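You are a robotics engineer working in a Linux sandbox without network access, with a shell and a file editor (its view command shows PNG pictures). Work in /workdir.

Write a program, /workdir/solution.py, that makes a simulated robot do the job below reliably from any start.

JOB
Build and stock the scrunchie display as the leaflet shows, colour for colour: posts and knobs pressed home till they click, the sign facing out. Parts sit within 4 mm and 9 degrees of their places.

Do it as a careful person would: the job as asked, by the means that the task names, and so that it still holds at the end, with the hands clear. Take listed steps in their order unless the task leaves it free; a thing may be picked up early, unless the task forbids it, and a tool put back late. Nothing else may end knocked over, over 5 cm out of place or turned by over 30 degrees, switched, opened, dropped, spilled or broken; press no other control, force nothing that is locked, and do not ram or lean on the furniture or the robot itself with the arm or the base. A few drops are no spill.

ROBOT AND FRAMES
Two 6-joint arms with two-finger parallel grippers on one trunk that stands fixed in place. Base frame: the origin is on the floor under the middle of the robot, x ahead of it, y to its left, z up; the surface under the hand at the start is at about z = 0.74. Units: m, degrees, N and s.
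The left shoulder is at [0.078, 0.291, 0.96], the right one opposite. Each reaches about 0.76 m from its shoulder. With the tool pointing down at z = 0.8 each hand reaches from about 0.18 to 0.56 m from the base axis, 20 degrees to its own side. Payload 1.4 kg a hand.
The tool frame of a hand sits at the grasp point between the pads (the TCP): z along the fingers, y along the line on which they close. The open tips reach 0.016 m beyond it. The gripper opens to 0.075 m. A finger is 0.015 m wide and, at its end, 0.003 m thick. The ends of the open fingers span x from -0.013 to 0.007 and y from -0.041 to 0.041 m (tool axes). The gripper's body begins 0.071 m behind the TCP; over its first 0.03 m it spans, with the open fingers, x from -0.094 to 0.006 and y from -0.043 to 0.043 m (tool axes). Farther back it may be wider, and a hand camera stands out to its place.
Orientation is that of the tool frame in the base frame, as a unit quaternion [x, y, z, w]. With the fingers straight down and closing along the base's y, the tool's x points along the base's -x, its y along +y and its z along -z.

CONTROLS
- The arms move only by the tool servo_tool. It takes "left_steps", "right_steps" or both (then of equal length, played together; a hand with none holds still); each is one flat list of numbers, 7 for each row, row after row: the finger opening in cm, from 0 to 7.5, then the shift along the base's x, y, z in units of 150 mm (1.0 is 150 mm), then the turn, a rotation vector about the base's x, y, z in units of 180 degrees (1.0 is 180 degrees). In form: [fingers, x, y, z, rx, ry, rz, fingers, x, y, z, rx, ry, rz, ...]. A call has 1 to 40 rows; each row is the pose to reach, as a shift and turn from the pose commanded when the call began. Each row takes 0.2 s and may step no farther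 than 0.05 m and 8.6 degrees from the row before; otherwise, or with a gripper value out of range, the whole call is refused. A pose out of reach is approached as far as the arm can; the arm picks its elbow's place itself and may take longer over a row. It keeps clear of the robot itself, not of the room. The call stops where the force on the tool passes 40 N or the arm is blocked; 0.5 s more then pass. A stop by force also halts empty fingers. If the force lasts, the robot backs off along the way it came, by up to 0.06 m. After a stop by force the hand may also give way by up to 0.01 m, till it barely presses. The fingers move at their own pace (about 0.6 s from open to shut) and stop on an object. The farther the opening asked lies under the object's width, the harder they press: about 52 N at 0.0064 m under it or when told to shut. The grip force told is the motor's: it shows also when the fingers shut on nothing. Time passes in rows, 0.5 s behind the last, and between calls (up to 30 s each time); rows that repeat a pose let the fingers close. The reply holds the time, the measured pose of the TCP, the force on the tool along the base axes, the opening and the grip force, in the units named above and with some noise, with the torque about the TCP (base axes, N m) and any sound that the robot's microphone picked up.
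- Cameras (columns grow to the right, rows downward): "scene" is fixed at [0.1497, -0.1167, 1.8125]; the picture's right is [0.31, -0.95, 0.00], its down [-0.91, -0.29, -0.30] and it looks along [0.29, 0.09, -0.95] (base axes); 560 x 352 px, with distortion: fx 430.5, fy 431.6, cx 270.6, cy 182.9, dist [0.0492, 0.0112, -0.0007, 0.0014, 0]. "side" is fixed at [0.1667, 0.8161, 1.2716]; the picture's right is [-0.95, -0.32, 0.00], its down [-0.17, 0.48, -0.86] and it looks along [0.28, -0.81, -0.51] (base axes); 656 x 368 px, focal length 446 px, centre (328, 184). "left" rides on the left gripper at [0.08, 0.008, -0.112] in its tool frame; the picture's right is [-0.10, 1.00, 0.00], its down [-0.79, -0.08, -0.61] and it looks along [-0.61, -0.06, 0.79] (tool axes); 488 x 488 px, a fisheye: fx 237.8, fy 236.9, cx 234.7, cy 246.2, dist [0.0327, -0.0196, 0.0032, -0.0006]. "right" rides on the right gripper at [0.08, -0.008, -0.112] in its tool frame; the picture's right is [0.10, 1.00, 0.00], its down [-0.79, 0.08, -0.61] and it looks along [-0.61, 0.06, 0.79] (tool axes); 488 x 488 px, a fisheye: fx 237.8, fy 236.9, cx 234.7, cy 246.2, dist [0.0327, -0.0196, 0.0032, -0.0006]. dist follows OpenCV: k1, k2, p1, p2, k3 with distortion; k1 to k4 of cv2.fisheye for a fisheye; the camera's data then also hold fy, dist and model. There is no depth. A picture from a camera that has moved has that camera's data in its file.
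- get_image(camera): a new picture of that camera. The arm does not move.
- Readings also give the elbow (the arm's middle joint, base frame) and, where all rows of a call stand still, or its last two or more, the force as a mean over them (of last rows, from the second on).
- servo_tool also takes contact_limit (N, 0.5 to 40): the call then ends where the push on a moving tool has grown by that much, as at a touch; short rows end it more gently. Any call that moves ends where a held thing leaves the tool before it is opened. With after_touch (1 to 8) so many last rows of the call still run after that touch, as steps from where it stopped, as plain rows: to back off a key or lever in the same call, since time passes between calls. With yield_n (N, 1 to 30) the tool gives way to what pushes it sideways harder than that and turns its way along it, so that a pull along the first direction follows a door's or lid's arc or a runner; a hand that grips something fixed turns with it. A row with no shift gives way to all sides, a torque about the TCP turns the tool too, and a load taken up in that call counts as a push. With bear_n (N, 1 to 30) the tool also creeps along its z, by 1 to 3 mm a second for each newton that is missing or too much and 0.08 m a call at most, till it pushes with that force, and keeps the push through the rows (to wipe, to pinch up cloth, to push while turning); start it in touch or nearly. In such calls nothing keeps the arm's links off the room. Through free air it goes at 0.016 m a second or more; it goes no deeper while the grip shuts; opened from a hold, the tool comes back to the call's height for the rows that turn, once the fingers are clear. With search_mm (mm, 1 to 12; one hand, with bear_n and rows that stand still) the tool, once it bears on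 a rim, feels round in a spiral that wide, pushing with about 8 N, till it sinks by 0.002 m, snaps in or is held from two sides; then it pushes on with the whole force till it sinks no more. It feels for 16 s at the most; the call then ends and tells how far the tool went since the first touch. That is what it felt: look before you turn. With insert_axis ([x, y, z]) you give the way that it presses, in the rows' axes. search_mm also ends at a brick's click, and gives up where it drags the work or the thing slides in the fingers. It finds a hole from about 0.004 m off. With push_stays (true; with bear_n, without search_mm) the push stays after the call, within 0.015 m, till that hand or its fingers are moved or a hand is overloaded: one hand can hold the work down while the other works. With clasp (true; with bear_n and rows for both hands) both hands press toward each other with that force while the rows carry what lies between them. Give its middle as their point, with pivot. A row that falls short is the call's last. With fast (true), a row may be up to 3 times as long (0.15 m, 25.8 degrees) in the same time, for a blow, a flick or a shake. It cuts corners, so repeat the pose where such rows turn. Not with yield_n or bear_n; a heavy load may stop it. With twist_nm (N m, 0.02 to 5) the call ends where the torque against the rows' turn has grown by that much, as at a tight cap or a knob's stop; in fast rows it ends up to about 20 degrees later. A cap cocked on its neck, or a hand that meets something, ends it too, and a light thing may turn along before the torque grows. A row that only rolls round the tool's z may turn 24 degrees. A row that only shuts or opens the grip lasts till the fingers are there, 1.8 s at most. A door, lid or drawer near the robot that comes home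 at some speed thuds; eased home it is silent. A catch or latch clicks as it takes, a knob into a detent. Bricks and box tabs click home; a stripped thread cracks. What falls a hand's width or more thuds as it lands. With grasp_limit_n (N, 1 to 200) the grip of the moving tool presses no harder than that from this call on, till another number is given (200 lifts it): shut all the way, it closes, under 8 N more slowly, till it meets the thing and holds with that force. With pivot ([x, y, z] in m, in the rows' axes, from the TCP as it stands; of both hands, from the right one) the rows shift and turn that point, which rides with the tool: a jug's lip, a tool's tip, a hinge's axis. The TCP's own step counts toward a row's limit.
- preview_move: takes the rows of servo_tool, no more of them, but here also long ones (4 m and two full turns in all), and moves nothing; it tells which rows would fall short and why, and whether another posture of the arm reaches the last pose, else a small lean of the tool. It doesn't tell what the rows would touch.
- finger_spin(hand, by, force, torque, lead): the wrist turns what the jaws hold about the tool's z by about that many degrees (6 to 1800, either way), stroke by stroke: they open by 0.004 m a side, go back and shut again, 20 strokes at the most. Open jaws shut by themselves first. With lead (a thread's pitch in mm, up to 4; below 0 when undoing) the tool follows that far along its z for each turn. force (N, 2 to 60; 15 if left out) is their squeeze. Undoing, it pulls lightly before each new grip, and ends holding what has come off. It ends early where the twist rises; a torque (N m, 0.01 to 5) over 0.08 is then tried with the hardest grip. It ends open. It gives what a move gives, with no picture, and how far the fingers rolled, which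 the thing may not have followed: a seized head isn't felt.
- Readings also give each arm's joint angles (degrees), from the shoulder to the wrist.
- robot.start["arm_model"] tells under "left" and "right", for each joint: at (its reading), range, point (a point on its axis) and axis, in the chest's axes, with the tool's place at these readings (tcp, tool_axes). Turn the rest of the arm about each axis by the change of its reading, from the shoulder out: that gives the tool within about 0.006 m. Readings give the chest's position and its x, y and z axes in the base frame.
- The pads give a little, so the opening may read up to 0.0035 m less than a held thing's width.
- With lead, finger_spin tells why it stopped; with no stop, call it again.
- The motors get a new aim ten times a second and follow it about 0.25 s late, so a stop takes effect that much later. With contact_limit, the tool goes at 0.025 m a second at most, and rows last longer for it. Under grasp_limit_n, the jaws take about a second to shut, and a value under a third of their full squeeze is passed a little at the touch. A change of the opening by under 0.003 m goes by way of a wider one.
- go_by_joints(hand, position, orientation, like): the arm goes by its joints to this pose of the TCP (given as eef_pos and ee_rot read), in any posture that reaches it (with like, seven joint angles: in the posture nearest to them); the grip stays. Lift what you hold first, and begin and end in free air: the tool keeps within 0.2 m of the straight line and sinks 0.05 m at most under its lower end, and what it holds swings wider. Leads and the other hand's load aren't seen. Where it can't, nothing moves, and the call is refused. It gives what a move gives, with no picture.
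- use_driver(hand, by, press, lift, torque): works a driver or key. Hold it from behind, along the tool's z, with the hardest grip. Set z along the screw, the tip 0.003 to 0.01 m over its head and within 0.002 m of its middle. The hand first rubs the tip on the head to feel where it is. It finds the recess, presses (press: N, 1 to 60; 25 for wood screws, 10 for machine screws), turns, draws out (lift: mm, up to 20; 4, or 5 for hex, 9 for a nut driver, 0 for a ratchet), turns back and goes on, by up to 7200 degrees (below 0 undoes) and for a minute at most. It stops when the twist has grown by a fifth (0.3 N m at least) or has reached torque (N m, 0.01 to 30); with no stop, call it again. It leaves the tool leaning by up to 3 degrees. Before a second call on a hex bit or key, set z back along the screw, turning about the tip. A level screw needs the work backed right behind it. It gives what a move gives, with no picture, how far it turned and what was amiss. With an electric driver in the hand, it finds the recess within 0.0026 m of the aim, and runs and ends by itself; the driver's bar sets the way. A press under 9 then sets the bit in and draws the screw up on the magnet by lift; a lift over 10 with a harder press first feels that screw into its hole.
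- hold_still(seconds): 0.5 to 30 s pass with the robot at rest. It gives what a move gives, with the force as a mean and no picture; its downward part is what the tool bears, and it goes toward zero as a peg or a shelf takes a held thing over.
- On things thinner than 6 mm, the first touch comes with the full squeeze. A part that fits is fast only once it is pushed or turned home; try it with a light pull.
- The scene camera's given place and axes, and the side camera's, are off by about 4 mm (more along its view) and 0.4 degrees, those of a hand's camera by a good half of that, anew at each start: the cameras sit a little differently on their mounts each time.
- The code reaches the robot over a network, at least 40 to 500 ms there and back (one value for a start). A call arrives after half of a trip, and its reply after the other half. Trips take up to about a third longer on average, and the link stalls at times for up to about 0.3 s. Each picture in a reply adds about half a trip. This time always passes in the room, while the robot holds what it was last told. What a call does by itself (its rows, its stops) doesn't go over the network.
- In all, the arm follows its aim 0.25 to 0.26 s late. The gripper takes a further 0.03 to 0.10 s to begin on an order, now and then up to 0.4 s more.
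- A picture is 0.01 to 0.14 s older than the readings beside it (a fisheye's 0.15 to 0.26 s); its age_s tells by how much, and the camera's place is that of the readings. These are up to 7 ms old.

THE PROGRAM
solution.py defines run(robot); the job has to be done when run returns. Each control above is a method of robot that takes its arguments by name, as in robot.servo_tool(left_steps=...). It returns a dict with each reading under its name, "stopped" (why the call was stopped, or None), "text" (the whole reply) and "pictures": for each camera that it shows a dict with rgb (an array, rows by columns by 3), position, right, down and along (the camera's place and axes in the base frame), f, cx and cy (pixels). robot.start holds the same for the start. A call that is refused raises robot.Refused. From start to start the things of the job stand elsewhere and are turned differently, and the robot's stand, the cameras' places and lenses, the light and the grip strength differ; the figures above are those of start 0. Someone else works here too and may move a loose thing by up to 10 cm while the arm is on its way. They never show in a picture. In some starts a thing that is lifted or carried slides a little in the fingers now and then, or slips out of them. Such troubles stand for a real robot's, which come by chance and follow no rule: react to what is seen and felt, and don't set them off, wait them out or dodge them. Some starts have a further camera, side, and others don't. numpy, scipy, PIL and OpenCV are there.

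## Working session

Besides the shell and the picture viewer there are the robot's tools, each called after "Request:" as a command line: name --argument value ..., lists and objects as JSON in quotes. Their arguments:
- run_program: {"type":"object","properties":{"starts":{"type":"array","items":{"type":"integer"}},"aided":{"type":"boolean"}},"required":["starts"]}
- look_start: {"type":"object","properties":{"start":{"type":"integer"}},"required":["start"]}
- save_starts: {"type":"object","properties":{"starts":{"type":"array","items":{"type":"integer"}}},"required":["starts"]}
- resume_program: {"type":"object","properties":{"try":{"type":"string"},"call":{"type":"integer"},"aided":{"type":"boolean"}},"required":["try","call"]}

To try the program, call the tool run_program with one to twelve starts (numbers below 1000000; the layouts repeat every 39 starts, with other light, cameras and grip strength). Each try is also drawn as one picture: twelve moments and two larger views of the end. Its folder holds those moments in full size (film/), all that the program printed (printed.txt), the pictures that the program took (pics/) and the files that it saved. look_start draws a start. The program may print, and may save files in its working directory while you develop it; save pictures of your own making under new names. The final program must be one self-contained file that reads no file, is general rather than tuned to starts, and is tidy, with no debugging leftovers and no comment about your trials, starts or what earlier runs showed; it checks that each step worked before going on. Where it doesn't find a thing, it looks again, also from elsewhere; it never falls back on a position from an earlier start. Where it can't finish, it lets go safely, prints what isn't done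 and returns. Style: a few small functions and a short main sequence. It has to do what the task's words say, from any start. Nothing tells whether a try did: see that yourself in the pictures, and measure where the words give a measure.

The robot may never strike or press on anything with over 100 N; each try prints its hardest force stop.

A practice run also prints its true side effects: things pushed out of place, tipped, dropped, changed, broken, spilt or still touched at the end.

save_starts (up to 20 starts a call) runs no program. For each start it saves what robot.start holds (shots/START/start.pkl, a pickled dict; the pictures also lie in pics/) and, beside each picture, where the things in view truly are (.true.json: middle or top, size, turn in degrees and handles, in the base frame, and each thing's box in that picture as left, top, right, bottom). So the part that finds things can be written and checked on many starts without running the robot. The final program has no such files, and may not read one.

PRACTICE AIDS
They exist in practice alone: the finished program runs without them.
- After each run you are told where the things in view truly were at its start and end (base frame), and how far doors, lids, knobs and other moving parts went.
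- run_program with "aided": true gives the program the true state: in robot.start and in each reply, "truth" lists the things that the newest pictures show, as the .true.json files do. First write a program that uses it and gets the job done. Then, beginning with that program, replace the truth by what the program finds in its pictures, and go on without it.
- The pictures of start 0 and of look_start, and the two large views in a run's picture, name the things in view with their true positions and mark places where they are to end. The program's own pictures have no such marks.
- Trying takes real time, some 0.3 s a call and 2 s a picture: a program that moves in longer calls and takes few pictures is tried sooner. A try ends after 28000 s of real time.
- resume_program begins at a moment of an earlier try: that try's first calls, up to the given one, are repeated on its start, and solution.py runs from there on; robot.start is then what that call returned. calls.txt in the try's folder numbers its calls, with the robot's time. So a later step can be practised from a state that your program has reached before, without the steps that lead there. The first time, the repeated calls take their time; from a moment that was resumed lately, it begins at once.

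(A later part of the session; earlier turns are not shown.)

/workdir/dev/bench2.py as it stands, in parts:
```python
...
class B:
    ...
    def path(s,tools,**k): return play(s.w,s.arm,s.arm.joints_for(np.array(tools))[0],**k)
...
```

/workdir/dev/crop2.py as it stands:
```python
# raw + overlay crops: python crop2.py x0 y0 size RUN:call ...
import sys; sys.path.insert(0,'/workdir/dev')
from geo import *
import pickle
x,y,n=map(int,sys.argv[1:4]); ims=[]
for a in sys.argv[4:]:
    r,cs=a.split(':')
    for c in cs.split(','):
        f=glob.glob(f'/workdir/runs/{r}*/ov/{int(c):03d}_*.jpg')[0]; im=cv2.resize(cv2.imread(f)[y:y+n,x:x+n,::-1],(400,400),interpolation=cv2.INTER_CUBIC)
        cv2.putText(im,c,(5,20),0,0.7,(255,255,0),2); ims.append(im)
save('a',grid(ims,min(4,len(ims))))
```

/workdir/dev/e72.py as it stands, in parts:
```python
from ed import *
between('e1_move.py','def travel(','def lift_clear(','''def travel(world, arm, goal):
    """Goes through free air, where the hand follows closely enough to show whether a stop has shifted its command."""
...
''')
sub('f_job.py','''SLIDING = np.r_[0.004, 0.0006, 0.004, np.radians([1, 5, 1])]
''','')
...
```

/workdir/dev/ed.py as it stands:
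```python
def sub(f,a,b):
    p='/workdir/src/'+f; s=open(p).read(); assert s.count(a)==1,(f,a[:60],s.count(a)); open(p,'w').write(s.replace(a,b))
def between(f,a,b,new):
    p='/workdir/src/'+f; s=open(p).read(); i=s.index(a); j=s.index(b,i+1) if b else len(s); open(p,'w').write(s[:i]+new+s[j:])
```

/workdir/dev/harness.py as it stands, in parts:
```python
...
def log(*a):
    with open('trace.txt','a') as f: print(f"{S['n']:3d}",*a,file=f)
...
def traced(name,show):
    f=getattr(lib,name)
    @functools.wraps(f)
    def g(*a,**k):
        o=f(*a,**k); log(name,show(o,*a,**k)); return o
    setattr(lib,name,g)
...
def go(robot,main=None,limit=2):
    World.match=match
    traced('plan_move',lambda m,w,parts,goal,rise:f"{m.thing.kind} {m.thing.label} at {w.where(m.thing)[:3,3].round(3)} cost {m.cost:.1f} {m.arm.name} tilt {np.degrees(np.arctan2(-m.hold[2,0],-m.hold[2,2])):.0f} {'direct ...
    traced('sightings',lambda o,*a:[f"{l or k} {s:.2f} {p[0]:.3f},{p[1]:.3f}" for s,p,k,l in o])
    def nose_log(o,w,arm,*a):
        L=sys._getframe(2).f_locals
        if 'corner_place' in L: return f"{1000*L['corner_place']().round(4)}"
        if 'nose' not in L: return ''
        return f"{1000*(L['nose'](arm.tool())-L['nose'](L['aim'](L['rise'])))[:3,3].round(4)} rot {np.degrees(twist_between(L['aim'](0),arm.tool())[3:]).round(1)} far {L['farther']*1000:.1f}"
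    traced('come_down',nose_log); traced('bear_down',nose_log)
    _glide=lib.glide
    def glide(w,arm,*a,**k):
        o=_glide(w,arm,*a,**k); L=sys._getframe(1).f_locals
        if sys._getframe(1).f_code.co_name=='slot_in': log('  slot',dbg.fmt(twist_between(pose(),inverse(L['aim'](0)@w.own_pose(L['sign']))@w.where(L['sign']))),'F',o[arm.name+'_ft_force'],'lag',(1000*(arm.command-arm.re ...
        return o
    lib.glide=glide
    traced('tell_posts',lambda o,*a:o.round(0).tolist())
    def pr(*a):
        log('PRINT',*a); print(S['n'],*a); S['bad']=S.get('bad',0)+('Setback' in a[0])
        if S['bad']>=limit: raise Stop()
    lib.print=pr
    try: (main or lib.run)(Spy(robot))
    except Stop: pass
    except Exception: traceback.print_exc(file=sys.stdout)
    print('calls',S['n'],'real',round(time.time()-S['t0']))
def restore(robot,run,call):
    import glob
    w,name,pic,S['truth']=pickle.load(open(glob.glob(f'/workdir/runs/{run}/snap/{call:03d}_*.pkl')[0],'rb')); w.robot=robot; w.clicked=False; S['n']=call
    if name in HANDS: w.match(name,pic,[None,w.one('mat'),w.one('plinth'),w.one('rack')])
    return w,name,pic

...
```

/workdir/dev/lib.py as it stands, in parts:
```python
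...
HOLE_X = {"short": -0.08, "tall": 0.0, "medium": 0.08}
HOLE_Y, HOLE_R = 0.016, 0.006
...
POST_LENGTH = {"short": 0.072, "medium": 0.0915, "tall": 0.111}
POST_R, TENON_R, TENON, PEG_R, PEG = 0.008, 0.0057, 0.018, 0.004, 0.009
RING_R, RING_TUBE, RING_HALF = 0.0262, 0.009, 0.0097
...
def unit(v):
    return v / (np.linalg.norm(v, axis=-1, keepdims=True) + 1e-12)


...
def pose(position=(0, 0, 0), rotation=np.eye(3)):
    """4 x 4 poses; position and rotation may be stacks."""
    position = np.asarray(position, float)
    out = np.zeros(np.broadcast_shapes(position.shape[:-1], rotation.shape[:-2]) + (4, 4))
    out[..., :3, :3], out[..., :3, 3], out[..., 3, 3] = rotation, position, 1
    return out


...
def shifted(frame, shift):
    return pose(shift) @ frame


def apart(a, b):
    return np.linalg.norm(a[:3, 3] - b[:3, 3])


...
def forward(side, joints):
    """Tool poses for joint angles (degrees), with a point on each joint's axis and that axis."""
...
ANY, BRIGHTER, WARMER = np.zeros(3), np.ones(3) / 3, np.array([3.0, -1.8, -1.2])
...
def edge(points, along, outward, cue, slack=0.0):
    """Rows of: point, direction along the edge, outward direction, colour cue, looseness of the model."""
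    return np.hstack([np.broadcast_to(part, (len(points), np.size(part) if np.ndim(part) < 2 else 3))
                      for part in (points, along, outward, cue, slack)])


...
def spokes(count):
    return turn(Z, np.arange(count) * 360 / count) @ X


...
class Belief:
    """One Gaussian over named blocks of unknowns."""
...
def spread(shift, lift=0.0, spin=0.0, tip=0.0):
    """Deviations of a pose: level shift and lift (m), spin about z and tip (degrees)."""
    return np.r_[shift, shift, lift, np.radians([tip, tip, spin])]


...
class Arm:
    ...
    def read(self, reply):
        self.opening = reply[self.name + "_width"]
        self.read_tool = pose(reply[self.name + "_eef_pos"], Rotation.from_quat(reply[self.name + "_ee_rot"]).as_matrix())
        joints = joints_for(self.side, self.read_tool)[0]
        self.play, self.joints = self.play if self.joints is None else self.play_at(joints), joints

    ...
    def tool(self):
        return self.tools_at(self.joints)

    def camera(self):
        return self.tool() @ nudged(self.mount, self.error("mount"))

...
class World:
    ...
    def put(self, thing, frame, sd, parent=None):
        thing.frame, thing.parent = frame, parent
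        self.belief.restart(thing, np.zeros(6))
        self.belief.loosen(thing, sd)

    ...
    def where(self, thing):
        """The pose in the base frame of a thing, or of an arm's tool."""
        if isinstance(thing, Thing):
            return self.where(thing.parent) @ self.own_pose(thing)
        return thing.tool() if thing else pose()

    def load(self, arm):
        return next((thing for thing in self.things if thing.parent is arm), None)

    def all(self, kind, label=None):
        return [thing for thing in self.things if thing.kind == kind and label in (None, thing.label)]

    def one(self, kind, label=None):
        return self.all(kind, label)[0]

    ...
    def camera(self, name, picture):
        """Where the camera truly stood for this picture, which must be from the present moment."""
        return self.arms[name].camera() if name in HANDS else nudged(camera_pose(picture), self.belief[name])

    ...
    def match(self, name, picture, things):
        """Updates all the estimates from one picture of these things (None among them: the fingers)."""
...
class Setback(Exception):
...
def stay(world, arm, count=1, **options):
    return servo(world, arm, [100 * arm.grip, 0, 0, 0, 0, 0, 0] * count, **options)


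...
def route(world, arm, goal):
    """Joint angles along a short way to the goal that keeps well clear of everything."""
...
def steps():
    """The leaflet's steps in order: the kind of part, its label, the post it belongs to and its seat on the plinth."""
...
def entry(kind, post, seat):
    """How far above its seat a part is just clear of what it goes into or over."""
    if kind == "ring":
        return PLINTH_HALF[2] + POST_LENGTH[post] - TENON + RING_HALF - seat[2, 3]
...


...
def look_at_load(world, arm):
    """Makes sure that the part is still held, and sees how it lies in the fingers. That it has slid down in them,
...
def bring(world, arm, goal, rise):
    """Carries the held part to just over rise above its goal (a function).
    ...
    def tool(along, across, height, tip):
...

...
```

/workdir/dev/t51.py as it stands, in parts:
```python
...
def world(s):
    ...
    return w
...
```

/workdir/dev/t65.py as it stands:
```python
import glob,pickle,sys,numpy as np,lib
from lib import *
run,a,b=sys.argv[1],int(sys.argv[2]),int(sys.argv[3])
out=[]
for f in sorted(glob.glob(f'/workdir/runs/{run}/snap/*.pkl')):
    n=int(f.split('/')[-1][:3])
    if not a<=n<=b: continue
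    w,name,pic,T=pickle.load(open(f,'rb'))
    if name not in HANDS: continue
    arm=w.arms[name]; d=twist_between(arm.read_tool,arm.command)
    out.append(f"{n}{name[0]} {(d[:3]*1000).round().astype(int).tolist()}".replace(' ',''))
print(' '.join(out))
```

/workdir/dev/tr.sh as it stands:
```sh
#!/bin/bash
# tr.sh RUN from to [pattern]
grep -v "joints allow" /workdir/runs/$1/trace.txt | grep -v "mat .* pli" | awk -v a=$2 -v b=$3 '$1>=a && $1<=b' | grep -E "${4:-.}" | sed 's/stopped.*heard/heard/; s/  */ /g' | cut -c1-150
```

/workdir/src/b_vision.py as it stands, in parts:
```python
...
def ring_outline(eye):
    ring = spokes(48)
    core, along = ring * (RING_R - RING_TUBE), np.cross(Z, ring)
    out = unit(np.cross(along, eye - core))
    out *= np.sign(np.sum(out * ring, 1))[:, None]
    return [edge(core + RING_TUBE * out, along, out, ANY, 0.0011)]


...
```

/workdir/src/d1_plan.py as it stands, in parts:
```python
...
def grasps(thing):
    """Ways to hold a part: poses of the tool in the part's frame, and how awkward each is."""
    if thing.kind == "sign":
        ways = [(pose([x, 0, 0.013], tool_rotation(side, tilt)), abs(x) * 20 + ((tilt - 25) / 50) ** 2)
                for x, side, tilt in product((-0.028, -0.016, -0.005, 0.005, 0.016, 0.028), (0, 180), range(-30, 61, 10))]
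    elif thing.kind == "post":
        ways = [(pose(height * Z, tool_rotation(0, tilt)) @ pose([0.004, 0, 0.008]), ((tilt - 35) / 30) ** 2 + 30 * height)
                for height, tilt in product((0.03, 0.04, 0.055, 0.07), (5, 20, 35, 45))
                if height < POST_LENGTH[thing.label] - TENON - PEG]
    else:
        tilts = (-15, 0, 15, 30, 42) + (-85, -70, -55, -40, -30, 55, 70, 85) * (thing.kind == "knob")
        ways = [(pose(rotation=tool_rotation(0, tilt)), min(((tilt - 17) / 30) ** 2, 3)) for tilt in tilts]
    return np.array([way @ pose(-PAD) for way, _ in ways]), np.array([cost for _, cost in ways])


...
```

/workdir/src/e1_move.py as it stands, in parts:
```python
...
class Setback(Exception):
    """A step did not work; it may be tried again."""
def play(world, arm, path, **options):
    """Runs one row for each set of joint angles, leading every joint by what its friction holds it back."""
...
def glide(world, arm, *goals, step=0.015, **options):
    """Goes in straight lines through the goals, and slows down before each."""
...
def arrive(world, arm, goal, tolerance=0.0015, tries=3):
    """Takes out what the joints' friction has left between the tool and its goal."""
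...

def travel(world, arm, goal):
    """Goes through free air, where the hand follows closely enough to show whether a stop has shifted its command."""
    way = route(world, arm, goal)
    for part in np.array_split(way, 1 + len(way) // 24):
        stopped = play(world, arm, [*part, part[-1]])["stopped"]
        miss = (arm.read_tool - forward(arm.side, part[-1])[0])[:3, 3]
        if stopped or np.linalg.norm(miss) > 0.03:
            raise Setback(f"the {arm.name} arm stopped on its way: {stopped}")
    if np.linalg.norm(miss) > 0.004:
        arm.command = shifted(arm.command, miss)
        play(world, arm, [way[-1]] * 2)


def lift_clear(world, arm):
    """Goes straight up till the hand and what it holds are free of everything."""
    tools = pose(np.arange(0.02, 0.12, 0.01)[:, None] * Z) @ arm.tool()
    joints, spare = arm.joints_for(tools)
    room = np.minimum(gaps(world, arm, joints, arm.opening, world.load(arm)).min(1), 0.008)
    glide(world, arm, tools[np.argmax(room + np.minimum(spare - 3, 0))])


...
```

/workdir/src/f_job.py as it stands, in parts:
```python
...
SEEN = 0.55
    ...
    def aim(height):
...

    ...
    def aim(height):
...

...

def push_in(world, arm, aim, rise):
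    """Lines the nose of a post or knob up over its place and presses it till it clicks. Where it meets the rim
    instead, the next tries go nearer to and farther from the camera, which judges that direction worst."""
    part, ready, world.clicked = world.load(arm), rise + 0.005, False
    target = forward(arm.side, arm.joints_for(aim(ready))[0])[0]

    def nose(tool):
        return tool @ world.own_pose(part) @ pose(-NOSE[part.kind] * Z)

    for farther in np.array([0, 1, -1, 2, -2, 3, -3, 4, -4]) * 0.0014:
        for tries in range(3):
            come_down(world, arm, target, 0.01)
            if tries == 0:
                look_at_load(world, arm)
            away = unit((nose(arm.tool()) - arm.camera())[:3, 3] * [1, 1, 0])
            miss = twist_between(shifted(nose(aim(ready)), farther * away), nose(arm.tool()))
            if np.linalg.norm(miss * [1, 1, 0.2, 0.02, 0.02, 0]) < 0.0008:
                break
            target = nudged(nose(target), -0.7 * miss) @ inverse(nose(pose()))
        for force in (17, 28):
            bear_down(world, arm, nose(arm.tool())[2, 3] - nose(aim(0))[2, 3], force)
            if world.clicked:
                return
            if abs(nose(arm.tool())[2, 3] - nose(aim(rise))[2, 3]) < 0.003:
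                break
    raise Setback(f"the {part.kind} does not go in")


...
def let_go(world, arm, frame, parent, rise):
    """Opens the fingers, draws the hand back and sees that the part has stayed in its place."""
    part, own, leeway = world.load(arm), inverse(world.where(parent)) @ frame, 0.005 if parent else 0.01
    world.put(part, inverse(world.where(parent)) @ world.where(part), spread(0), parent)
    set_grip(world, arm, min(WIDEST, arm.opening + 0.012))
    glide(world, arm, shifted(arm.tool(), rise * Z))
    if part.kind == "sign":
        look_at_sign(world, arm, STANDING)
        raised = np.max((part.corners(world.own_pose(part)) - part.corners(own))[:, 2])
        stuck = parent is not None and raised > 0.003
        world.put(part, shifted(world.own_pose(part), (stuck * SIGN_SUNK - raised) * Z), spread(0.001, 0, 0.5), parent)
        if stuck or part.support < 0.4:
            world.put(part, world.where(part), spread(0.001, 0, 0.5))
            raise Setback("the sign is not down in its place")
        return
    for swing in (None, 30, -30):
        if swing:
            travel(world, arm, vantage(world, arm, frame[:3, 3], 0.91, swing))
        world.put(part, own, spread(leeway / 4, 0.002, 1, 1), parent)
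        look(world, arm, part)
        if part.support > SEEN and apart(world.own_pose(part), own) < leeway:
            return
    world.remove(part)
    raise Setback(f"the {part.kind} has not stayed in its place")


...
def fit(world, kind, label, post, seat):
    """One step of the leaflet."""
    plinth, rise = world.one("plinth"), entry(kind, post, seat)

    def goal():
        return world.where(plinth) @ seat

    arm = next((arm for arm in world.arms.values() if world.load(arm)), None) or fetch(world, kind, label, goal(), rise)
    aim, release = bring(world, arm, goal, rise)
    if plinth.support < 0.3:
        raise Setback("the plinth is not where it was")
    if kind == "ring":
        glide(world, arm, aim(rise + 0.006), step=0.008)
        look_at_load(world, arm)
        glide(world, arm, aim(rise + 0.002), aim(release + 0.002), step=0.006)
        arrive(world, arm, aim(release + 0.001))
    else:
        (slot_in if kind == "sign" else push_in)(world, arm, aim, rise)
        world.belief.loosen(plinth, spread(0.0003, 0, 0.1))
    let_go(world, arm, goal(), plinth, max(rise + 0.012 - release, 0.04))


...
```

Request:
run_program --starts '[35,25]' --aided true

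```text
start 35: the program ran to its end; ended at 1088 s after 546 calls; force stops 0; side effects: none; picture: runs/029_start35/film.png
truly, at the start (base frame, m): display plinth middle [0.425, 0.049, 0.766], turned 96.0 degrees; pink sample scrunchie middle [0.23, 0.092, 0.762], turned -144.0 degrees; green sample scrunchie middle [0.522, -0.188, 0.762], turned -73.0 degrees; green sample scrunchie middle [0.262, -0.003, 0.762], turned 100.0 degrees; cream sample scrunchie middle [0.258, -0.354, 0.755], turned -178.0 degrees; pink sample scrunchie middle [0.545, 0.355, 0.762], turned 27.0 degrees; gold sample scrunchie middle [0.26, -0.238, 0.762], turned -103.0 degrees; gold sample scrunchie middle [0.329, 0.381, 0.762], turned 53.0 degrees; green sample scrunchie middle [0.333, -0.343, 0.757], turned 163.0 degrees; cream sample scrunchie middle [0.425, 0.245, 0.762], turned -7.0 degrees; name sign middle [0.517, -0.095, 0.778], turned -90.0 degrees; short post middle [0.517, 0.07, 0.79], turned -90.0 degrees; post knob middle [0.512, -0.253, 0.764], turned -94.0 degrees; tall post middle [0.517, 0.01, 0.81], turned -90.0 degrees; post knob middle [0.505, -0.353, 0.753], turned -141.0 degrees; medium post middle [0.517, 0.13, 0.8], turned -90.0 degrees
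truly, at the end (base frame, m): display plinth middle [0.425, 0.049, 0.766], turned 96.0 degrees; pink sample scrunchie middle [0.41, 0.047, 0.829], turned 3.0 degrees; green sample scrunchie middle [0.419, -0.032, 0.809], turned -117.0 degrees; green sample scrunchie middle [0.41, 0.048, 0.79], turned 126.0 degrees; cream sample scrunchie middle [0.401, 0.127, 0.829], turned -6.0 degrees; pink sample scrunchie middle [0.419, -0.033, 0.79], turned -27.0 degrees; gold sample scrunchie middle [0.41, 0.047, 0.848], turned -147.0 degrees; gold sample scrunchie middle [0.401, 0.126, 0.79], turned -39.0 degrees; green sample scrunchie middle [0.4, 0.128, 0.809], turned -32.0 degrees; cream sample scrunchie middle [0.41, 0.047, 0.809], turned -42.0 degrees; name sign middle [0.462, 0.052, 0.792], turned 96.0 degrees; short post middle [0.418, -0.032, 0.798], turned -55.0 degrees; post knob middle [0.418, -0.032, 0.837], turned -67.0 degrees; tall post middle [0.409, 0.047, 0.818], turned -94.0 degrees; post knob middle [0.409, 0.047, 0.877], turned 10.0 degrees; medium post middle [0.401, 0.127, 0.808], turned -96.0 degrees
calls 546 real 1417

start 25: the program ran to its end; ended at 779 s after 446 calls; force stops 0; side effects: none; picture: runs/029_start25/film.png
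truly, at the start (base frame, m): display plinth middle [0.524, 0.107, 0.766], turned -89.0 degrees; pink sample scrunchie middle [0.332, 0.29, 0.762], turned 176.0 degrees; green sample scrunchie middle [0.339, 0.033, 0.762], turned -8.0 degrees; green sample scrunchie middle [0.48, 0.469, 0.75], turned -62.0 degrees; cream sample scrunchie middle [0.328, -0.191, 0.762], turned -20.0 degrees; pink sample scrunchie middle [0.644, 0.374, 0.762], turned 20.0 degrees; gold sample scrunchie middle [0.317, -0.111, 0.762], turned -97.0 degrees; gold sample scrunchie middle [0.393, 0.114, 0.762], turned -157.0 degrees; green sample scrunchie middle [0.629, -0.14, 0.762], turned 28.0 degrees; cream sample scrunchie middle [0.441, 0.277, 0.762], turned -90.0 degrees; name sign middle [0.617, -0.045, 0.778], turned -90.0 degrees; short post middle [0.617, 0.12, 0.79], turned -90.0 degrees; post knob middle [0.435, -0.017, 0.764], turned 157.0 degrees; tall post middle [0.617, 0.06, 0.81], turned -90.0 degrees; post knob middle [0.619, -0.23, 0.764], turned 30.0 degrees; medium post middle [0.617, 0.18, 0.8], turned -90.0 degrees
truly, at the end (base frame, m): display plinth middle [0.524, 0.107, 0.766], turned -89.0 degrees; pink sample scrunchie middle [0.54, 0.188, 0.79], turned -153.0 degrees; green sample scrunchie middle [0.539, 0.108, 0.79], turned 6.0 degrees; green sample scrunchie middle [0.54, 0.186, 0.809], turned -113.0 degrees; cream sample scrunchie middle [0.541, 0.107, 0.809], turned 29.0 degrees; pink sample scrunchie middle [0.541, 0.107, 0.829], turned 1.0 degrees; gold sample scrunchie middle [0.542, 0.027, 0.79], turned -35.0 degrees; gold sample scrunchie middle [0.393, 0.114, 0.762], turned -157.0 degrees; green sample scrunchie middle [0.611, 0.093,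 0.782], turned -122.0 degrees; cream sample scrunchie middle [0.541, 0.027, 0.809], turned -127.0 degrees; name sign middle [0.617, -0.045, 0.778], turned -90.0 degrees; short post middle [0.539, 0.187, 0.798], turned -97.0 degrees; post knob middle [0.435, -0.017, 0.764], turned 157.0 degrees; tall post middle [0.54, 0.107, 0.818], turned -90.0 degrees; post knob middle [0.619, -0.23, 0.764], turned 30.0 degrees; medium post middle [0.541, 0.027, 0.808], turned -109.0 degrees
246 Setback: the right arm stopped on its way: None
347 Setback: the ring has not stayed in its place
383 Setback: no such ring is to be seen
414 Setback: no such ring is to be seen
446 Setback: no such ring is to be seen
calls 446 real 1058
```

```bash
cd /workdir/dev; ./tr.sh 029_start25 222 350 "plan_move|PRINT|servo|text|rin" | awk '{k=$1$2$3} k!=p{print} {p=k}' | cut -c1-135 | tail -62
```

```text
223 left rin 0.74/0.8 [-0.2 0. 0.1][-0.2 -0.3 0. ] err [ 4. -2.9 0. ] tilt 1/0
228 left rin 0.73/0.4 [0.3 0.1 0.7][-0.1 -0. 0. ] err [ 4.3 -2.8 0.8] tilt 0/0
228 plan_move ring green at [ 0.632 -0.144 0.762] cost 5.7 right tilt 42 direct
234 right rin 0.81/1.0 [ 0.4 -2.4 0.2][0. 0. 0.] err [ 3.1 -6.1 -0.1] tilt 0/0
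237 right rin 0.76/1.0 [-0.5 -0.4 0.3][0. 0. 0.] err [ 2.6 -6.5 0.1] tilt 0/0
242 servo right {'grasp_limit_n': 8} heard None w 0.0546 F [-1.8, 0.4, -0.9] []
245 right rin 0.81/0.9 [ 0.2 -0.1 0. ][0. 0.1 0. ] err [ 2. -7. 0.7] tilt 0/0
246 PRINT Setback: the right arm stopped on its way: None
255 right rin 0.74/0.9 [0.1 0.1 0.1][-0. 0.4 0. ] err [-0.8 -5.6 0.2] tilt 1/1
261 right rin 0.78/1.0 [ 0.8 -1. 1.8][ 0.5 -0.1 -0. ] err [-3. -5.6 1.5] tilt 0/0
261 plan_move ring green at [ 0.573 -0.154 0.764] cost 4.5 right tilt 42 direct
264 right rin 0.77/1.0 [ 2.8 -0.8 0.1][ 0.4 -0.1 0. ] err [-0.3 -6.4 1.6] tilt 0/1
267 right rin 0.77/1.0 [ 0.1 -0.3 0.1][0.3 0.2 0. ] err [-0.1 -6.7 1.8] tilt 0/1
269 servo right {'grasp_limit_n': 8} heard None w 0.0541 F [0.3, 1.4, 1.3] []
272 right rin 0.76/0.9 [-0.2 -0.1 -0.8][-0.1 0.1 0. ] err [ 0. -7.6 0.9] tilt 0/1
275 right rin 0.76/0.9 [-0.1 -0.1 -0. ][ 0.1 -0.1 -0. ] err [ 0.2 -6.3 1.7] tilt 2/0
278 right rin 0.75/0.9 [-0.1 -0.1 -0.1][-0. -0.1 0. ] err [-0.5 -6.8 1.1] tilt 2/0
286 right rin 0.65/0.5 [0.4 0. 1.4][0.2 0.1 0. ] err [ 3.8 -1.8 20.5] tilt 0/0
286 plan_move ring pink at [0.65 0.37 0.762] cost 5.0 left tilt 30 direct
292 left rin 0.82/1.0 [-0.6 3.1 0.1][0. 0. 0.] err [ 5.1 -0.9 -0.2] tilt 0/0
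295 left rin 0.82/1.0 [-0.2 -0. -0. ][0. 0. 0.] err [ 4.9 -0.9 -0.2] tilt 0/0
300 servo left {'grasp_limit_n': 8} heard None w 0.0541 F [1.3, 0.1, 1.9] []
303 left rin 0.81/0.9 [-0.4 0.1 -0.5][ 0.2 -0.2 -0. ] err [ 4.3 -1.4 -0.6] tilt 1/1
307 left rin 0.80/0.9 [-0.2 -0. 0.1][-0.1 -0.4 -0. ] err [ 3.9 -1.7 -1.2] tilt 1/0
310 left rin 0.78/0.9 [-0.2 0. 0.1][-0.1 -0.3 -0. ] err [ 4.4 -2.2 -0.9] tilt 1/0
316 left rin 0.79/0.4 [0.2 0.4 0.7][ 0.1 -0. 0. ] err [ 3.9 -1.8 0.2] tilt 0/0
316 plan_move ring cream at [0.448 0.276 0.762] cost 4.2 left tilt 30 direct
319 left rin 0.81/1.0 [-2.5 -1. 0.1][0. 0. 0.] err [ 4.3 -2. -0.2] tilt 0/0
322 left rin 0.81/1.0 [-0.1 0. -0. ][0. 0. 0.] err [ 4.3 -2. -0.2] tilt 0/0
324 servo left {'grasp_limit_n': 8} heard None w 0.0534 F [-0.1, 0.2, 1.8] []
327 left rin 0.75/0.9 [-0.4 -0.3 -0.4][ 0.1 -0.1 -0. ] err [ 4.1 -1.4 -0.2] tilt 0/0
331 left rin 0.75/0.8 [-0.2 -0. 0.3][-0.3 -0.2 0. ] err [ 2.9 -1.2 0.7] tilt 1/1
334 left rin 0.73/0.8 [-0.2 0.1 0.1][-0.2 -0.2 -0. ] err [ 3.3 -1.1 0. ] tilt 1/0
340 left rin 0.38/0.4 [1.5 1.1 1.3][ 0. -0.1 0. ] err [ 6.3 -1. 20.8] tilt 0/0
343 left rin 0.35/0.4 [-0.4 0.1 -1.4][ 0. 0.1 -0. ] err [ 4.3 -2. 18.1] tilt 0/0
347 left rin 0.37/0.3 [-0.5 0.1 -2.1][ 0. 0.2 -0. ] err [ 4.3 -2. 17.4] tilt 0/0
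347 PRINT Setback: the ring has not stayed in its place
```

```bash
cd /workdir/dev; grep -E "^ ?(24[5-7]|27[89]|28[0-6]) " ../runs/029_start25/trace.txt | grep -v "joints allow" | cut -c1-250; sed -n '245,248p;276,287p' ../runs/029_start25/calls.txt | tr '\n' ';'; python crop2.py 120 100 620 029_start25:245,278,286,292
```

```text
245     right [-0.2 -1.4  0.2][-0.2  0.1 -0.2] mat 0.75/0.3  pli 0.74/0.8  rac 0.71/0.9 
245     right  rin 0.81/0.9 [ 0.2 -0.1  0. ][0.  0.1 0. ] err [ 2.  -7.   0.7] tilt 0/0
245     right  rin 0.80/0.9 [ 0.3 -0.2 -0.2][-0.8  0.6  0. ] err [ 2.1 -7.1  0.5] tilt 0/1
246 PRINT Setback: the right arm stopped on its way: None
278     right [ 0.2 -0.  -0.6][ 0.1 -0.1 -0.1] mat 0.83/0.2  pli 0.54/0.7  rac 0.83/0.4 
278     right  rin 0.75/0.9 [-0.1 -0.1 -0.1][-0.  -0.1  0. ] err [-0.5 -6.8  1.1] tilt 2/0
278     right  rin 0.77/0.9 [-0.  -0.  -0.8][ 1.9 -1.7  0. ] err [-0.4 -6.8  0.4] tilt 2/2
286     right [-0.1  0.3 -0.1][ 0.1 -0.3  0. ] mat 0.61/0.4  pli 0.56/0.7  rac 0.51/0.4 
286     right  rin 0.65/0.5 [0.4 0.  1.4][0.2 0.1 0. ] err [ 3.8 -1.8 20.5] tilt 0/0
286 plan_move ring pink at [0.65  0.37  0.762] cost 5.0 left tilt 30 direct
245 414.0 s get_image;246 417.6 s servo_tool;247 418.8 s servo_tool;248 420.2 s servo_tool;276 469.1 s servo_tool;277 470.2 s hold_still;278 470.3 s get_image;279 475.1 s servo_tool;280 476.3 s servo_tool;281 477.6 s servo_tool;282 479.0 s servo_tool;283 480.3 s servo_tool;284 482.4 s servo_tool;285 483.4 s hold_still;286 483.6 s get_image;287 487.8 s servo_tool;
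```

View /workdir/tmp/a.png

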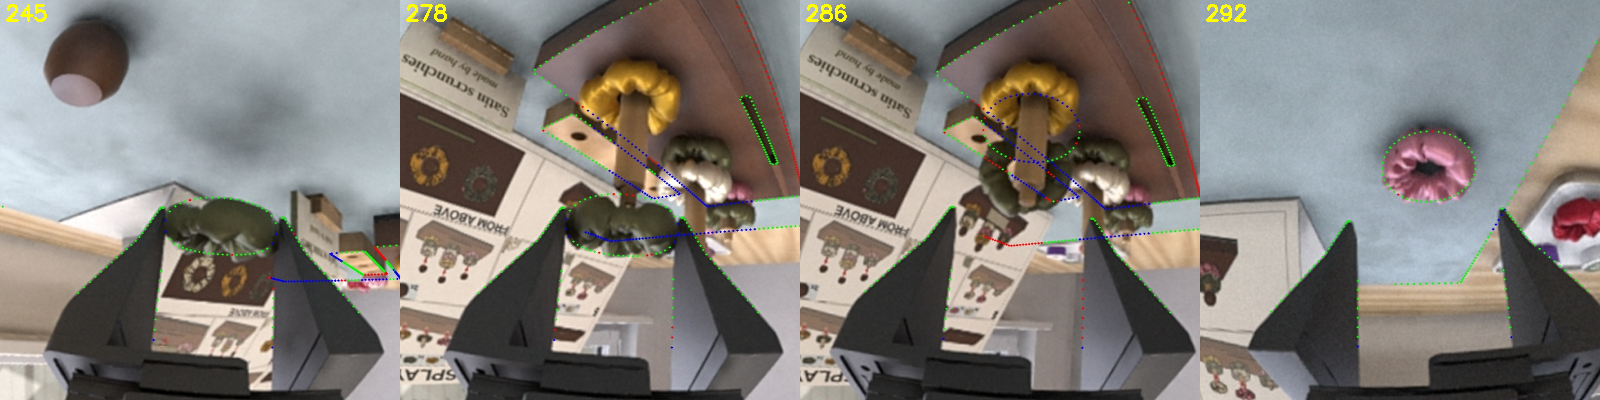

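```bash
cd /workdir/dev; export OMP_NUM_THREADS=1 OPENBLAS_NUM_THREADS=1; cat > t68.py <<'EOF'
# relative error of held part against its post / the plinth, at the last in-hand look before each release
import glob,pickle,sys,re,numpy as np,lib
from lib import *
np.set_printoptions(suppress=True)
for run in sys.argv[1:]:
    L=[l for l in open(f'/workdir/runs/{run}/trace.txt')]
    calls=sorted({int(l.split()[0]) for l in L if re.match(r' *\d+ +(left|right) +rin ',l)}); out=[]
    for c in calls:
        w,name,pic,T=pickle.load(open(glob.glob(f'/workdir/runs/{run}/snap/{c:03d}_*.pkl')[0],'rb')); arm=w.arms[name]; part=w.load(arm)
        if not part: continue
        p=w.where(part)[:3,3]; post=min(w.all('post'),key=lambda q:np.linalg.norm((w.where(q)[:3,3]-p)[:2])); q=w.where(post)[:3,3]
        if np.linalg.norm((q-p)[:2])>0.01 or p[2]-q[2]>POST_LENGTH[post.label]-TENON+RING_HALF+0.014: continue
        lib.picture_from=lambda w,n:pic; look_at_load(w,arm); p=w.where(part)[:3,3]; q=(w.where(w.one('plinth'))@pose([HOLE_X[post.label],HOLE_Y,0]))[:3,3]
        tr=min([x for x in T if 'scrunchie' in x['name']],key=lambda x:np.linalg.norm(x['centre']-p))['centre']; tp=[x for x in T if post.label+' post' in x['name']]
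        if not tp: continue
        e=((p-tr)-(q-tp[0]['centre']))*[1,1,0]; t=arm.tool(); f=unit(-t[:3,0]*[1,1,0]); s=np.cross(Z,f)
        out.append(f"{c}{name[0]} t{np.degrees(np.arcsin(t[2,0]*-1)):.0f} f{1000*e@f:.1f} s{1000*e@s:.1f}")
    print(run,' | '.join(out))
EOF
python t68.py 029_start25 029_start35 027_start6
```

```text
029_start25 129l t14 f-0.7 s-0.3 | 151l t29 f-2.1 s-1.5 | 176l t29 f-3.1 s0.9 | 201l t14 f-1.1 s1.3 | 223l t29 f-0.9 s-0.2 | 278r t42 f-6.9 s0.7 | 310l t29 f-0.2 s-0.1 | 334l t29 f-1.6 s-0.4
029_start35 130l t14 f-1.5 s1.2 | 154l t29 f-1.9 s-1.0 | 176l t14 f-2.0 s0.8 | 199r t29 f-1.6 s0.7 | 224l t30 f-0.6 s-0.3 | 253r t29 f0.1 s-0.1 | 279r t-15 f0.7 s0.0 | 308r t29 f-0.1 s-0.6 | 330r t14 f-2.0 s-0.9
027_start6 130l t30 f-3.0 s0.5 | 152l t26 f-2.7 s-0.4 | 177l t-16 f0.5 s-1.1 | 201r t14 f-1.1 s2.1 | 226l t29 f-2.6 s0.5 | 254l t-1 f1.4 s-0.7 | 277l t15 f-2.0 s-0.5 | 313r t14 f-1.7 s1.5 | 340r t-1 f-1.5 s-0.5
```

```bash
cd /workdir/dev; export OMP_NUM_THREADS=1 OPENBLAS_NUM_THREADS=1; cat > t69.py <<'EOF'
# ring placed at its true pose relative to the plinth; fit swell + in-picture shift; report swell (mm) and level shift forward (mm)
import glob,pickle,sys,re,numpy as np,lib
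from lib import *
from collections import defaultdict
res=defaultdict(list)
_restart=Belief.restart
def restart(b,name,sd):
    _restart(b,name,[6.0] if isinstance(name,tuple) and name[1]=='swell' and name[0].kind=='ring' else sd)
Belief.restart=restart
for run in sys.argv[1:]:
    L=[l for l in open(f'/workdir/runs/{run}/trace.txt')]
    rows={int(l.split()[0]):l for l in L if re.match(r' *\d+ +(left|right) +rin .*err',l)}
    for c,l in rows.items():
        w,name,pic,T=pickle.load(open(glob.glob(f'/workdir/runs/{run}/snap/{c:03d}_*.pkl')[0],'rb')); arm=w.arms[name]
        w.match(name,pic,[None,w.one('mat'),w.one('plinth'),w.one('rack')])
        part=w.load(arm) or min(w.all('ring'),key=lambda r:apart(w.where(r),arm.tool()))
        if part.fitted or part.kind!='ring': continue
        p=w.where(part)[:3,3]; t=min([x for x in T if 'scrunchie' in x['name']],key=lambda x:np.linalg.norm(x['centre']-p))
        tp=[x for x in T if 'plinth' in x['name']]
        if not tp or t['tilt']>3 or np.linalg.norm(t['centre']-p)>0.015: continue
        P=w.where(w.one('plinth')); yaw=np.degrees(np.arctan2(P[1,0],P[0,0]))
        true=t['centre']+P[:3,3]-tp[0]['centre']
        if np.linalg.norm(true-P[:3,3])>0.2: continue
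        w.put(part,pose(true),spread(0.002,0.0)); w.match(name,pic,[part])
        if part.support<0.6: continue
        d=np.linalg.norm(true-arm.camera()[:3,3]); sw=w.belief[part,'swell'][0]*np.hypot(0.3,0.0002*237/d)*d/237*1000
        tool=arm.tool(); f=unit((true-arm.camera()[:3,3])*[1,1,0]); ang=np.degrees(np.arccos(-unit(true-arm.camera()[:3,3])[2]))
        res['held' if d<0.15 else 'mat',int(ang//15)*15].append((sw,1000*(w.where(part)[:3,3]-true)@f))
for k,v in sorted(res.items()): v=np.array(v); print(k,len(v),'swell',v[:,0].mean().round(2),v[:,0].std().round(2),'f',v[:,1].mean().round(2),v[:,1].std().round(2))
EOF
python t69.py 029_start25 029_start35 027_start6
```

```text
('held', 15) 4 swell -1.17 0.64 f 0.91 0.42
('held', 30) 5 swell 0.39 0.47 f 0.11 0.96
('held', 45) 16 swell 0.14 0.57 f -0.44 0.56
('held', 60) 29 swell 0.54 0.44 f -0.37 0.53
('held', 75) 2 swell 1.2 0.29 f -0.46 0.78
('mat', 0) 1 swell 0.1 0.0 f -1.41 0.0
('mat', 15) 2 swell -0.44 0.24 f -0.09 0.7
('mat', 45) 10 swell 0.25 0.41 f -0.2 0.46
```

```bash
cd /workdir/dev; export OMP_NUM_THREADS=1 OPENBLAS_NUM_THREADS=1; cat > t70.py <<'EOF'
import glob,pickle,sys,re,numpy as np,lib
from lib import *
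from collections import defaultdict
res=defaultdict(list); V={}
_restart=Belief.restart
def restart(b,name,sd):
    _restart(b,name,[V['sw']] if isinstance(name,tuple) and name[1]=='swell' and name[0].kind=='ring' else sd)
Belief.restart=restart
def ring_outline(eye):
    ring = spokes(48)
    core, along = ring * (RING_R - RING_TUBE), np.cross(Z, ring)
    out = unit(np.cross(along, eye - core))
    out *= np.sign(np.sum(out * ring, 1))[:, None]
    return [edge(core + out*[V['r'],V['r'],V['z']], along, out, ANY, 0.0011)]
lib.ring_outline=ring_outline
variants=[(1,0.009,0.009),(1,0.009,0.0102),(3,0.009,0.009),(3,0.009,0.0102),(3,0.0093,0.0102),(6,0.0093,0.0102)]
V.update(sw=1,r=0.009,z=0.009)
for run in sys.argv[1:]:
    L=[l for l in open(f'/workdir/runs/{run}/trace.txt')]
    rows={int(l.split()[0]):l for l in L if re.match(r' *\d+ +(left|right) +rin .*err',l)}
    for c,l in rows.items():
        w,name,pic,T=pickle.load(open(glob.glob(f'/workdir/runs/{run}/snap/{c:03d}_*.pkl')[0],'rb')); arm=w.arms[name]
        w.match(name,pic,[None,w.one('mat'),w.one('plinth'),w.one('rack')])
        part=w.load(arm) or min(w.all('ring'),key=lambda r:apart(w.where(r),arm.tool()))
        if part.fitted or part.kind!='ring': continue
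        p=w.where(part)[:3,3]; t=min([x for x in T if 'scrunchie' in x['name']],key=lambda x:np.linalg.norm(x['centre']-p))
        tp=[x for x in T if 'plinth' in x['name']]
        if not tp or t['tilt']>3 or np.linalg.norm(t['centre']-p)>0.015: continue
        P=w.where(w.one('plinth')); true=t['centre']+P[:3,3]-tp[0]['centre']
        if np.linalg.norm(true-P[:3,3])>0.2: continue
        b=w.belief.mean.copy(),w.belief.covariance.copy(); row=[]
        for v in variants:
            V.update(zip(('sw','r','z'),v)); w.belief.mean,w.belief.covariance=b[0].copy(),b[1].copy()
            w.put(part,pose(true),spread(0.003,0.0015)); w.match(name,pic,[part]); f=unit((true-arm.camera()[:3,3])*[1,1,0])
            row.append((1000*(w.where(part)[:3,3]-true)@f,part.support))
        ang=np.degrees(np.arccos(-unit(true-arm.camera()[:3,3])[2]))
        if part.support>0.6: res[int(ang//15)*15].append(row)
for k,v in sorted(res.items()): v=np.array(v); print(k,len(v),'f',v[...,0].mean(0).round(1),v[...,0].std(0).round(1),'sup',v[...,1].mean(0).round(2))
EOF
python t70.py 029_start25 029_start35 027_start6
```

```text
0 1 f [-2.  -2.  -2.  -2.  -2.2 -1.9] [0. 0. 0. 0. 0. 0.] sup [0.8  0.8  0.8  0.8  0.79 0.8 ]
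15 6 f [0.1 0.  0.5 0.5 0.4 1. ] [0.6 0.7 0.9 0.9 0.7 1. ] sup [0.8  0.8  0.81 0.81 0.8  0.81]
30 5 f [-0.  -0.1  0.1 -0.1 -0.   0.1] [1.  1.1 1.2 1.2 1.2 1.2] sup [0.8 0.8 0.8 0.8 0.8 0.8]
45 26 f [-0.6 -0.3 -0.5 -0.4 -0.3 -0.4] [0.5 0.5 0.6 0.5 0.5 0.5] sup [0.79 0.79 0.79 0.79 0.8  0.8 ]
60 29 f [-1.  -0.2 -0.6 -0.3 -0.2 -0.3] [0.5 0.5 0.5 0.5 0.4 0.5] sup [0.78 0.79 0.79 0.79 0.79 0.79]
75 2 f [-1.9 -1.  -1.2 -0.8 -0.7 -0.5] [0.2 0.2 0.3 0.4 0.3 0.6] sup [0.77 0.77 0.75 0.75 0.76 0.77]
```

```bash
cd /workdir/dev; export OMP_NUM_THREADS=1 OPENBLAS_NUM_THREADS=1; grep -E "^ ?(24[5-7]) .*text" ../runs/029_start25/trace.txt | cut -c1-400; grep -hE "text" ../runs/02[79]*/trace.txt | grep -v "\]\"\]$" | grep -v "\['stops so far" | cut -c1-330 | head; cat > t71.py <<'EOF'
import glob,pickle,sys,re,numpy as np,lib
from lib import *
np.set_printoptions(suppress=True,precision=3,linewidth=150)
w,name,pic,T=pickle.load(open('/workdir/runs/029_start25/snap/245_right.pkl','rb')); arm=w.arms[name]
lib.picture_from=lambda w,n:pic; look_at_load(w,arm)
def tr(w,arm,goal):
    way=route(w,arm,goal); print(len(way)); print(np.c_[way,forward(arm.side,way)[0][:,:3,3]*1000][::2].round(0)); raise SystemExit
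lib.travel=tr
st=list(steps())[8]; print(st[:3]); bring(w,arm,lambda:w.where(w.one('plinth'))@st[3],entry('ring',st[2],st[3]))
EOF
python t71.py
```

```text
('ring', 'green', 'medium')
10
[[  10.   64.   47.   40.   66.  -28.  632. -150.  820.]
 [  10.   62.   37.   51.   66.  -28.  629. -151.  878.]
 [  18.   58.   46.   45.   75.  -17.  608.  -91.  877.]
 [  26.   53.   54.   38.   84.   -6.  579.  -34.  877.]
 [  34.   49.   63.   31.   93.    6.  543.   18.  879.]]
```

```bash
cd /workdir/dev; export OMP_NUM_THREADS=1 OPENBLAS_NUM_THREADS=1; python t65.py 029_start25 180 320; sed -n '229,256p' ../runs/029_start25/calls.txt | awk '{printf "%s:%s%s ",$1,$2,substr($4,1,1)}'; cat > sync2.py <<'EOF'
import sys; sys.path.insert(0,'/workdir/dev')
import harness, lib
from lib import *
np.set_printoptions(suppress=True,precision=3,linewidth=150)
def run(robot):
    w,name,pic=harness.restore(robot,'029_start25',245); arm=w.arms['right']; pf=lib.picture_from
    lib.picture_from=lambda w,n:pic; look_at_load(w,arm); lib.picture_from=pf
    sv=lib.servo
    def servo(w,arm,rows,**k):
        o=sv(w,arm,rows,**k); print([l for l in o['text'].split('\n') if not l.startswith(('left','truth','chest'))],arm.command[:3,3],len(rows)//7); return o
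    lib.servo=servo
    st=list(steps())[8]
    try: bring(w,arm,lambda:w.where(w.one('plinth'))@st[3],entry('ring',st[2],st[3]))
    except Setback as e: print(e); stay(w,arm,3)
EOF
cat > ../solution.py <<'EOF'
import sys; sys.path.insert(0,'/workdir/dev'); from sync2 import run
EOF
```

```text
184l[0,0,6] 187l[-1,0,-1] 190l[-2,-1,-3] 195l[2,0,6] 198l[-1,0,0] 201l[1,3,2] 206l[0,0,6] 209l[-2,1,-3] 212l[0,2,-4] 217l[1,-1,8] 220l[0,1,4] 223l[-1,0,-4] 228l[0,1,6] 234r[0,3,0] 237r[-1,0,-2] 245r[0,1,7] 255r[0,3,0] 261r[0,1,5] 264r[-2,0,-1] 267r[-3,1,-4] 272r[1,1,7] 275r[-1,2,-2] 278r[-1,2,-3] 286r[0,0,6] 292l[6,1,9] 295l[3,1,-2] 303l[5,1,9] 307l[1,1,-4] 310l[0,1,-5] 316l[1,1,3] 319l[-2,1,-4]
229:387.5s 230:390.7s 231:393.9s 232:397.2s 233:398.3h 234:398.4g 235:400.3s 236:401.4h 237:401.5g 238:404.5s 239:405.7s 240:406.9s 241:408.1s 242:410.6s 243:412.8s 244:413.9h 245:414.0g 246:417.6s 247:418.8s 248:420.2s 249:423.8s 250:427.5s 251:428.6h 252:428.6g 253:435.8s 254:436.9h 255:437.0g 256:440.8s 
```

Request:
resume_program --try "029_start25" --call 245

```text
start 25: the program ran to its end; ended at 420 s after 4 calls; force stops 0; side effects: sample is still touched; picture: runs/030_start25/film.png
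truly, at the start (base frame, m): display plinth middle [0.524, 0.107, 0.766], turned -89.0 degrees; pink sample scrunchie middle [0.332, 0.29, 0.762], turned 176.0 degrees; green sample scrunchie middle [0.339, 0.033, 0.762], turned -8.0 degrees; green sample scrunchie middle [0.48, 0.469, 0.75], turned -62.0 degrees; cream sample scrunchie middle [0.328, -0.191, 0.762], turned -20.0 degrees; pink sample scrunchie middle [0.644, 0.374, 0.762], turned 20.0 degrees; gold sample scrunchie middle [0.317, -0.111, 0.762], turned -97.0 degrees; gold sample scrunchie middle [0.393, 0.114, 0.762], turned -157.0 degrees; green sample scrunchie middle [0.629, -0.14, 0.762], turned 28.0 degrees; cream sample scrunchie middle [0.441, 0.277, 0.762], turned -90.0 degrees; name sign middle [0.617, -0.045, 0.778], turned -90.0 degrees; short post middle [0.617, 0.12, 0.79], turned -90.0 degrees; post knob middle [0.435, -0.017, 0.764], turned 157.0 degrees; tall post middle [0.617, 0.06, 0.81], turned -90.0 degrees; post knob middle [0.619, -0.23, 0.764], turned 30.0 degrees; medium post middle [0.617, 0.18, 0.8], turned -90.0 degrees
truly, at the end (base frame, m): display plinth middle [0.524, 0.107, 0.766], turned -89.0 degrees; pink sample scrunchie middle [0.54, 0.188, 0.79], turned -153.0 degrees; green sample scrunchie middle [0.539, 0.108, 0.79], turned 6.0 degrees; green sample scrunchie middle [0.54, 0.186, 0.809], turned -113.0 degrees; cream sample scrunchie middle [0.541, 0.107, 0.809], turned 29.0 degrees; pink sample scrunchie middle [0.644, 0.374, 0.762], turned 20.0 degrees; gold sample scrunchie middle [0.542, 0.026, 0.79], turned -35.0 degrees; gold sample scrunchie middle [0.393, 0.114, 0.762], turned -157.0 degrees; green sample scrunchie middle [0.551, 0.039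, 0.902], turned 0.0 degrees; cream sample scrunchie middle [0.441, 0.277, 0.762], turned -90.0 degrees; name sign middle [0.617, -0.045, 0.778], turned -90.0 degrees; short post middle [0.539, 0.187, 0.798], turned -97.0 degrees; post knob middle [0.435, -0.017, 0.764], turned 157.0 degrees; tall post middle [0.54, 0.107, 0.818], turned -90.0 degrees; post knob middle [0.619, -0.23, 0.764], turned 30.0 degrees; medium post middle [0.541, 0.027, 0.808], turned -109.0 degrees
['time: 417.5', 'right_eef_pos: [0.5426, 0.0087, 0.8705]', 'right_ee_rot: [-0.219, 0.926, 0.07, 0.3]', 'right_ft_force: [-4.1, -2.9, -2.5]', 'right_mean force: [2.4, -1.18, -0.11]', 'right_torque: [-0.11, -0.03, -0.01]', 'right_width: 0.0534', 'right_finger_force: 5.3', 'right_joint angles: [33.4, 49.1, 0.0, 64.2, 31.1, 94.1, 5.4]', 'right_elbow: [0.2431, -0.179, 1.133]', "right joints allow a turn about the tool's z of: [110.0, -120.0]"] [0.543 0.019 0.882] 11
['time: 418.5', 'right_eef_pos: [0.548, 0.0277, 0.8969]', 'right_ee_rot: [-0.22, 0.92, 0.086, 0.313]', 'right_ft_force: [-2.1, -1.7, -0.3]', 'right_torque: [0.02, -0.03, -0.01]', 'right_width: 0.0534', 'right_finger_force: 5.2', 'right_joint angles: [34.4, 50.4, 0.0, 56.8, 35.1, 93.5, 6.3]', 'right_elbow: [0.2439, -0.174, 1.1281]', "right joints allow a turn about the tool's z of: [110.0, -120.0]"] [0.544 0.021 0.886] 2
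```

```bash
cd /workdir/dev; cat > e73.py <<'EOF'
from ed import *
between('e1_move.py','def travel(','def lift_clear(','''def travel(world, arm, goal):
    """Goes through free air, where the hand at rest is so near its command that a shift left by a stop shows."""
    way = route(world, arm, goal)

    def miss():
        return (arm.read_tool - forward(arm.side, way[-1])[0])[:3, 3]

    for part in np.array_split(way, 1 + len(way) // 24):
        if stopped := play(world, arm, [*part, *[part[-1]] * 3])["stopped"]:
            raise Setback(f"the {arm.name} arm stopped on its way: {stopped}")
    if np.linalg.norm(miss()) > 0.005:
        stay(world, arm, 3)
    if np.linalg.norm(miss()) > 0.03:
        raise Setback(f"the {arm.name} arm has not arrived")
    if np.linalg.norm(miss()) > 0.005:
        arm.command = shifted(arm.command, miss())
        play(world, arm, [way[-1]] * 2)


''')
sub('b_vision.py','edge(core + RING_TUBE * out, along','edge(core + out * [RING_TUBE, RING_TUBE, RING_HALF + 0.0005], along')
sub('f_job.py','spread(leeway / 4, 0.002, 1, 1), parent)','spread(leeway / 4, 0.0008, 1, 1), parent)')
sub('d1_plan.py','min(((tilt - 17) / 30) ** 2, 3)','min(((tilt - 15) / 22) ** 2, 3)')
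sub('f_job.py','''        glide(world, arm, aim(rise + 0.006), step=0.008)
        look_at_load(world, arm)
        glide(world, arm, aim(rise + 0.002), aim(release + 0.002), step=0.006)
        arrive(world, arm, aim(release + 0.001))
''','''        thread(world, arm, aim, rise, release)
''')
sub('f_job.py','''def push_in(''','''def thread(world, arm, aim, rise, release):
    """Lowers a ring over its post. One that has missed the post is pushed out of its pose in the fingers."""
    glide(world, arm, aim(rise + 0.006), step=0.008)
    look_at_load(world, arm)
    arrive(world, arm, aim(rise + 0.004), 0.002)
    glide(world, arm, aim(release + 0.002), step=0.006)
    look_at_load(world, arm)
    if world.load(arm).support < SEEN:
        raise Setback("the ring has missed its post")
    arrive(world, arm, aim(release + 0.001))


def push_in(''')
EOF
python e73.py; export OMP_NUM_THREADS=1 OPENBLAS_NUM_THREADS=1; python build.py; cat >> harness.py <<'EOF'
EOF
python - <<'EOF'
s=open('/workdir/dev/harness.py').read()
s=s.replace("    traced('tell_posts'","""    _stay=lib.stay
    def stay(w,arm,*a,**k):
        F=sys._getframe(1); m=F.f_code.co_name=='travel' and F.f_locals['miss']()
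        o=_stay(w,arm,*a,**k)
        if m is not False: log('  MISS',(m*1000).round(),(F.f_locals['miss']()*1000).round())
        return o
    lib.stay=stay
    traced('tell_posts'""")
open('/workdir/dev/harness.py','w').write(s)
EOF
cat > ../solution.py <<'EOF'
import sys; sys.path.insert(0,'/workdir/dev'); from full import run
EOF
```

```text
(no output)
```

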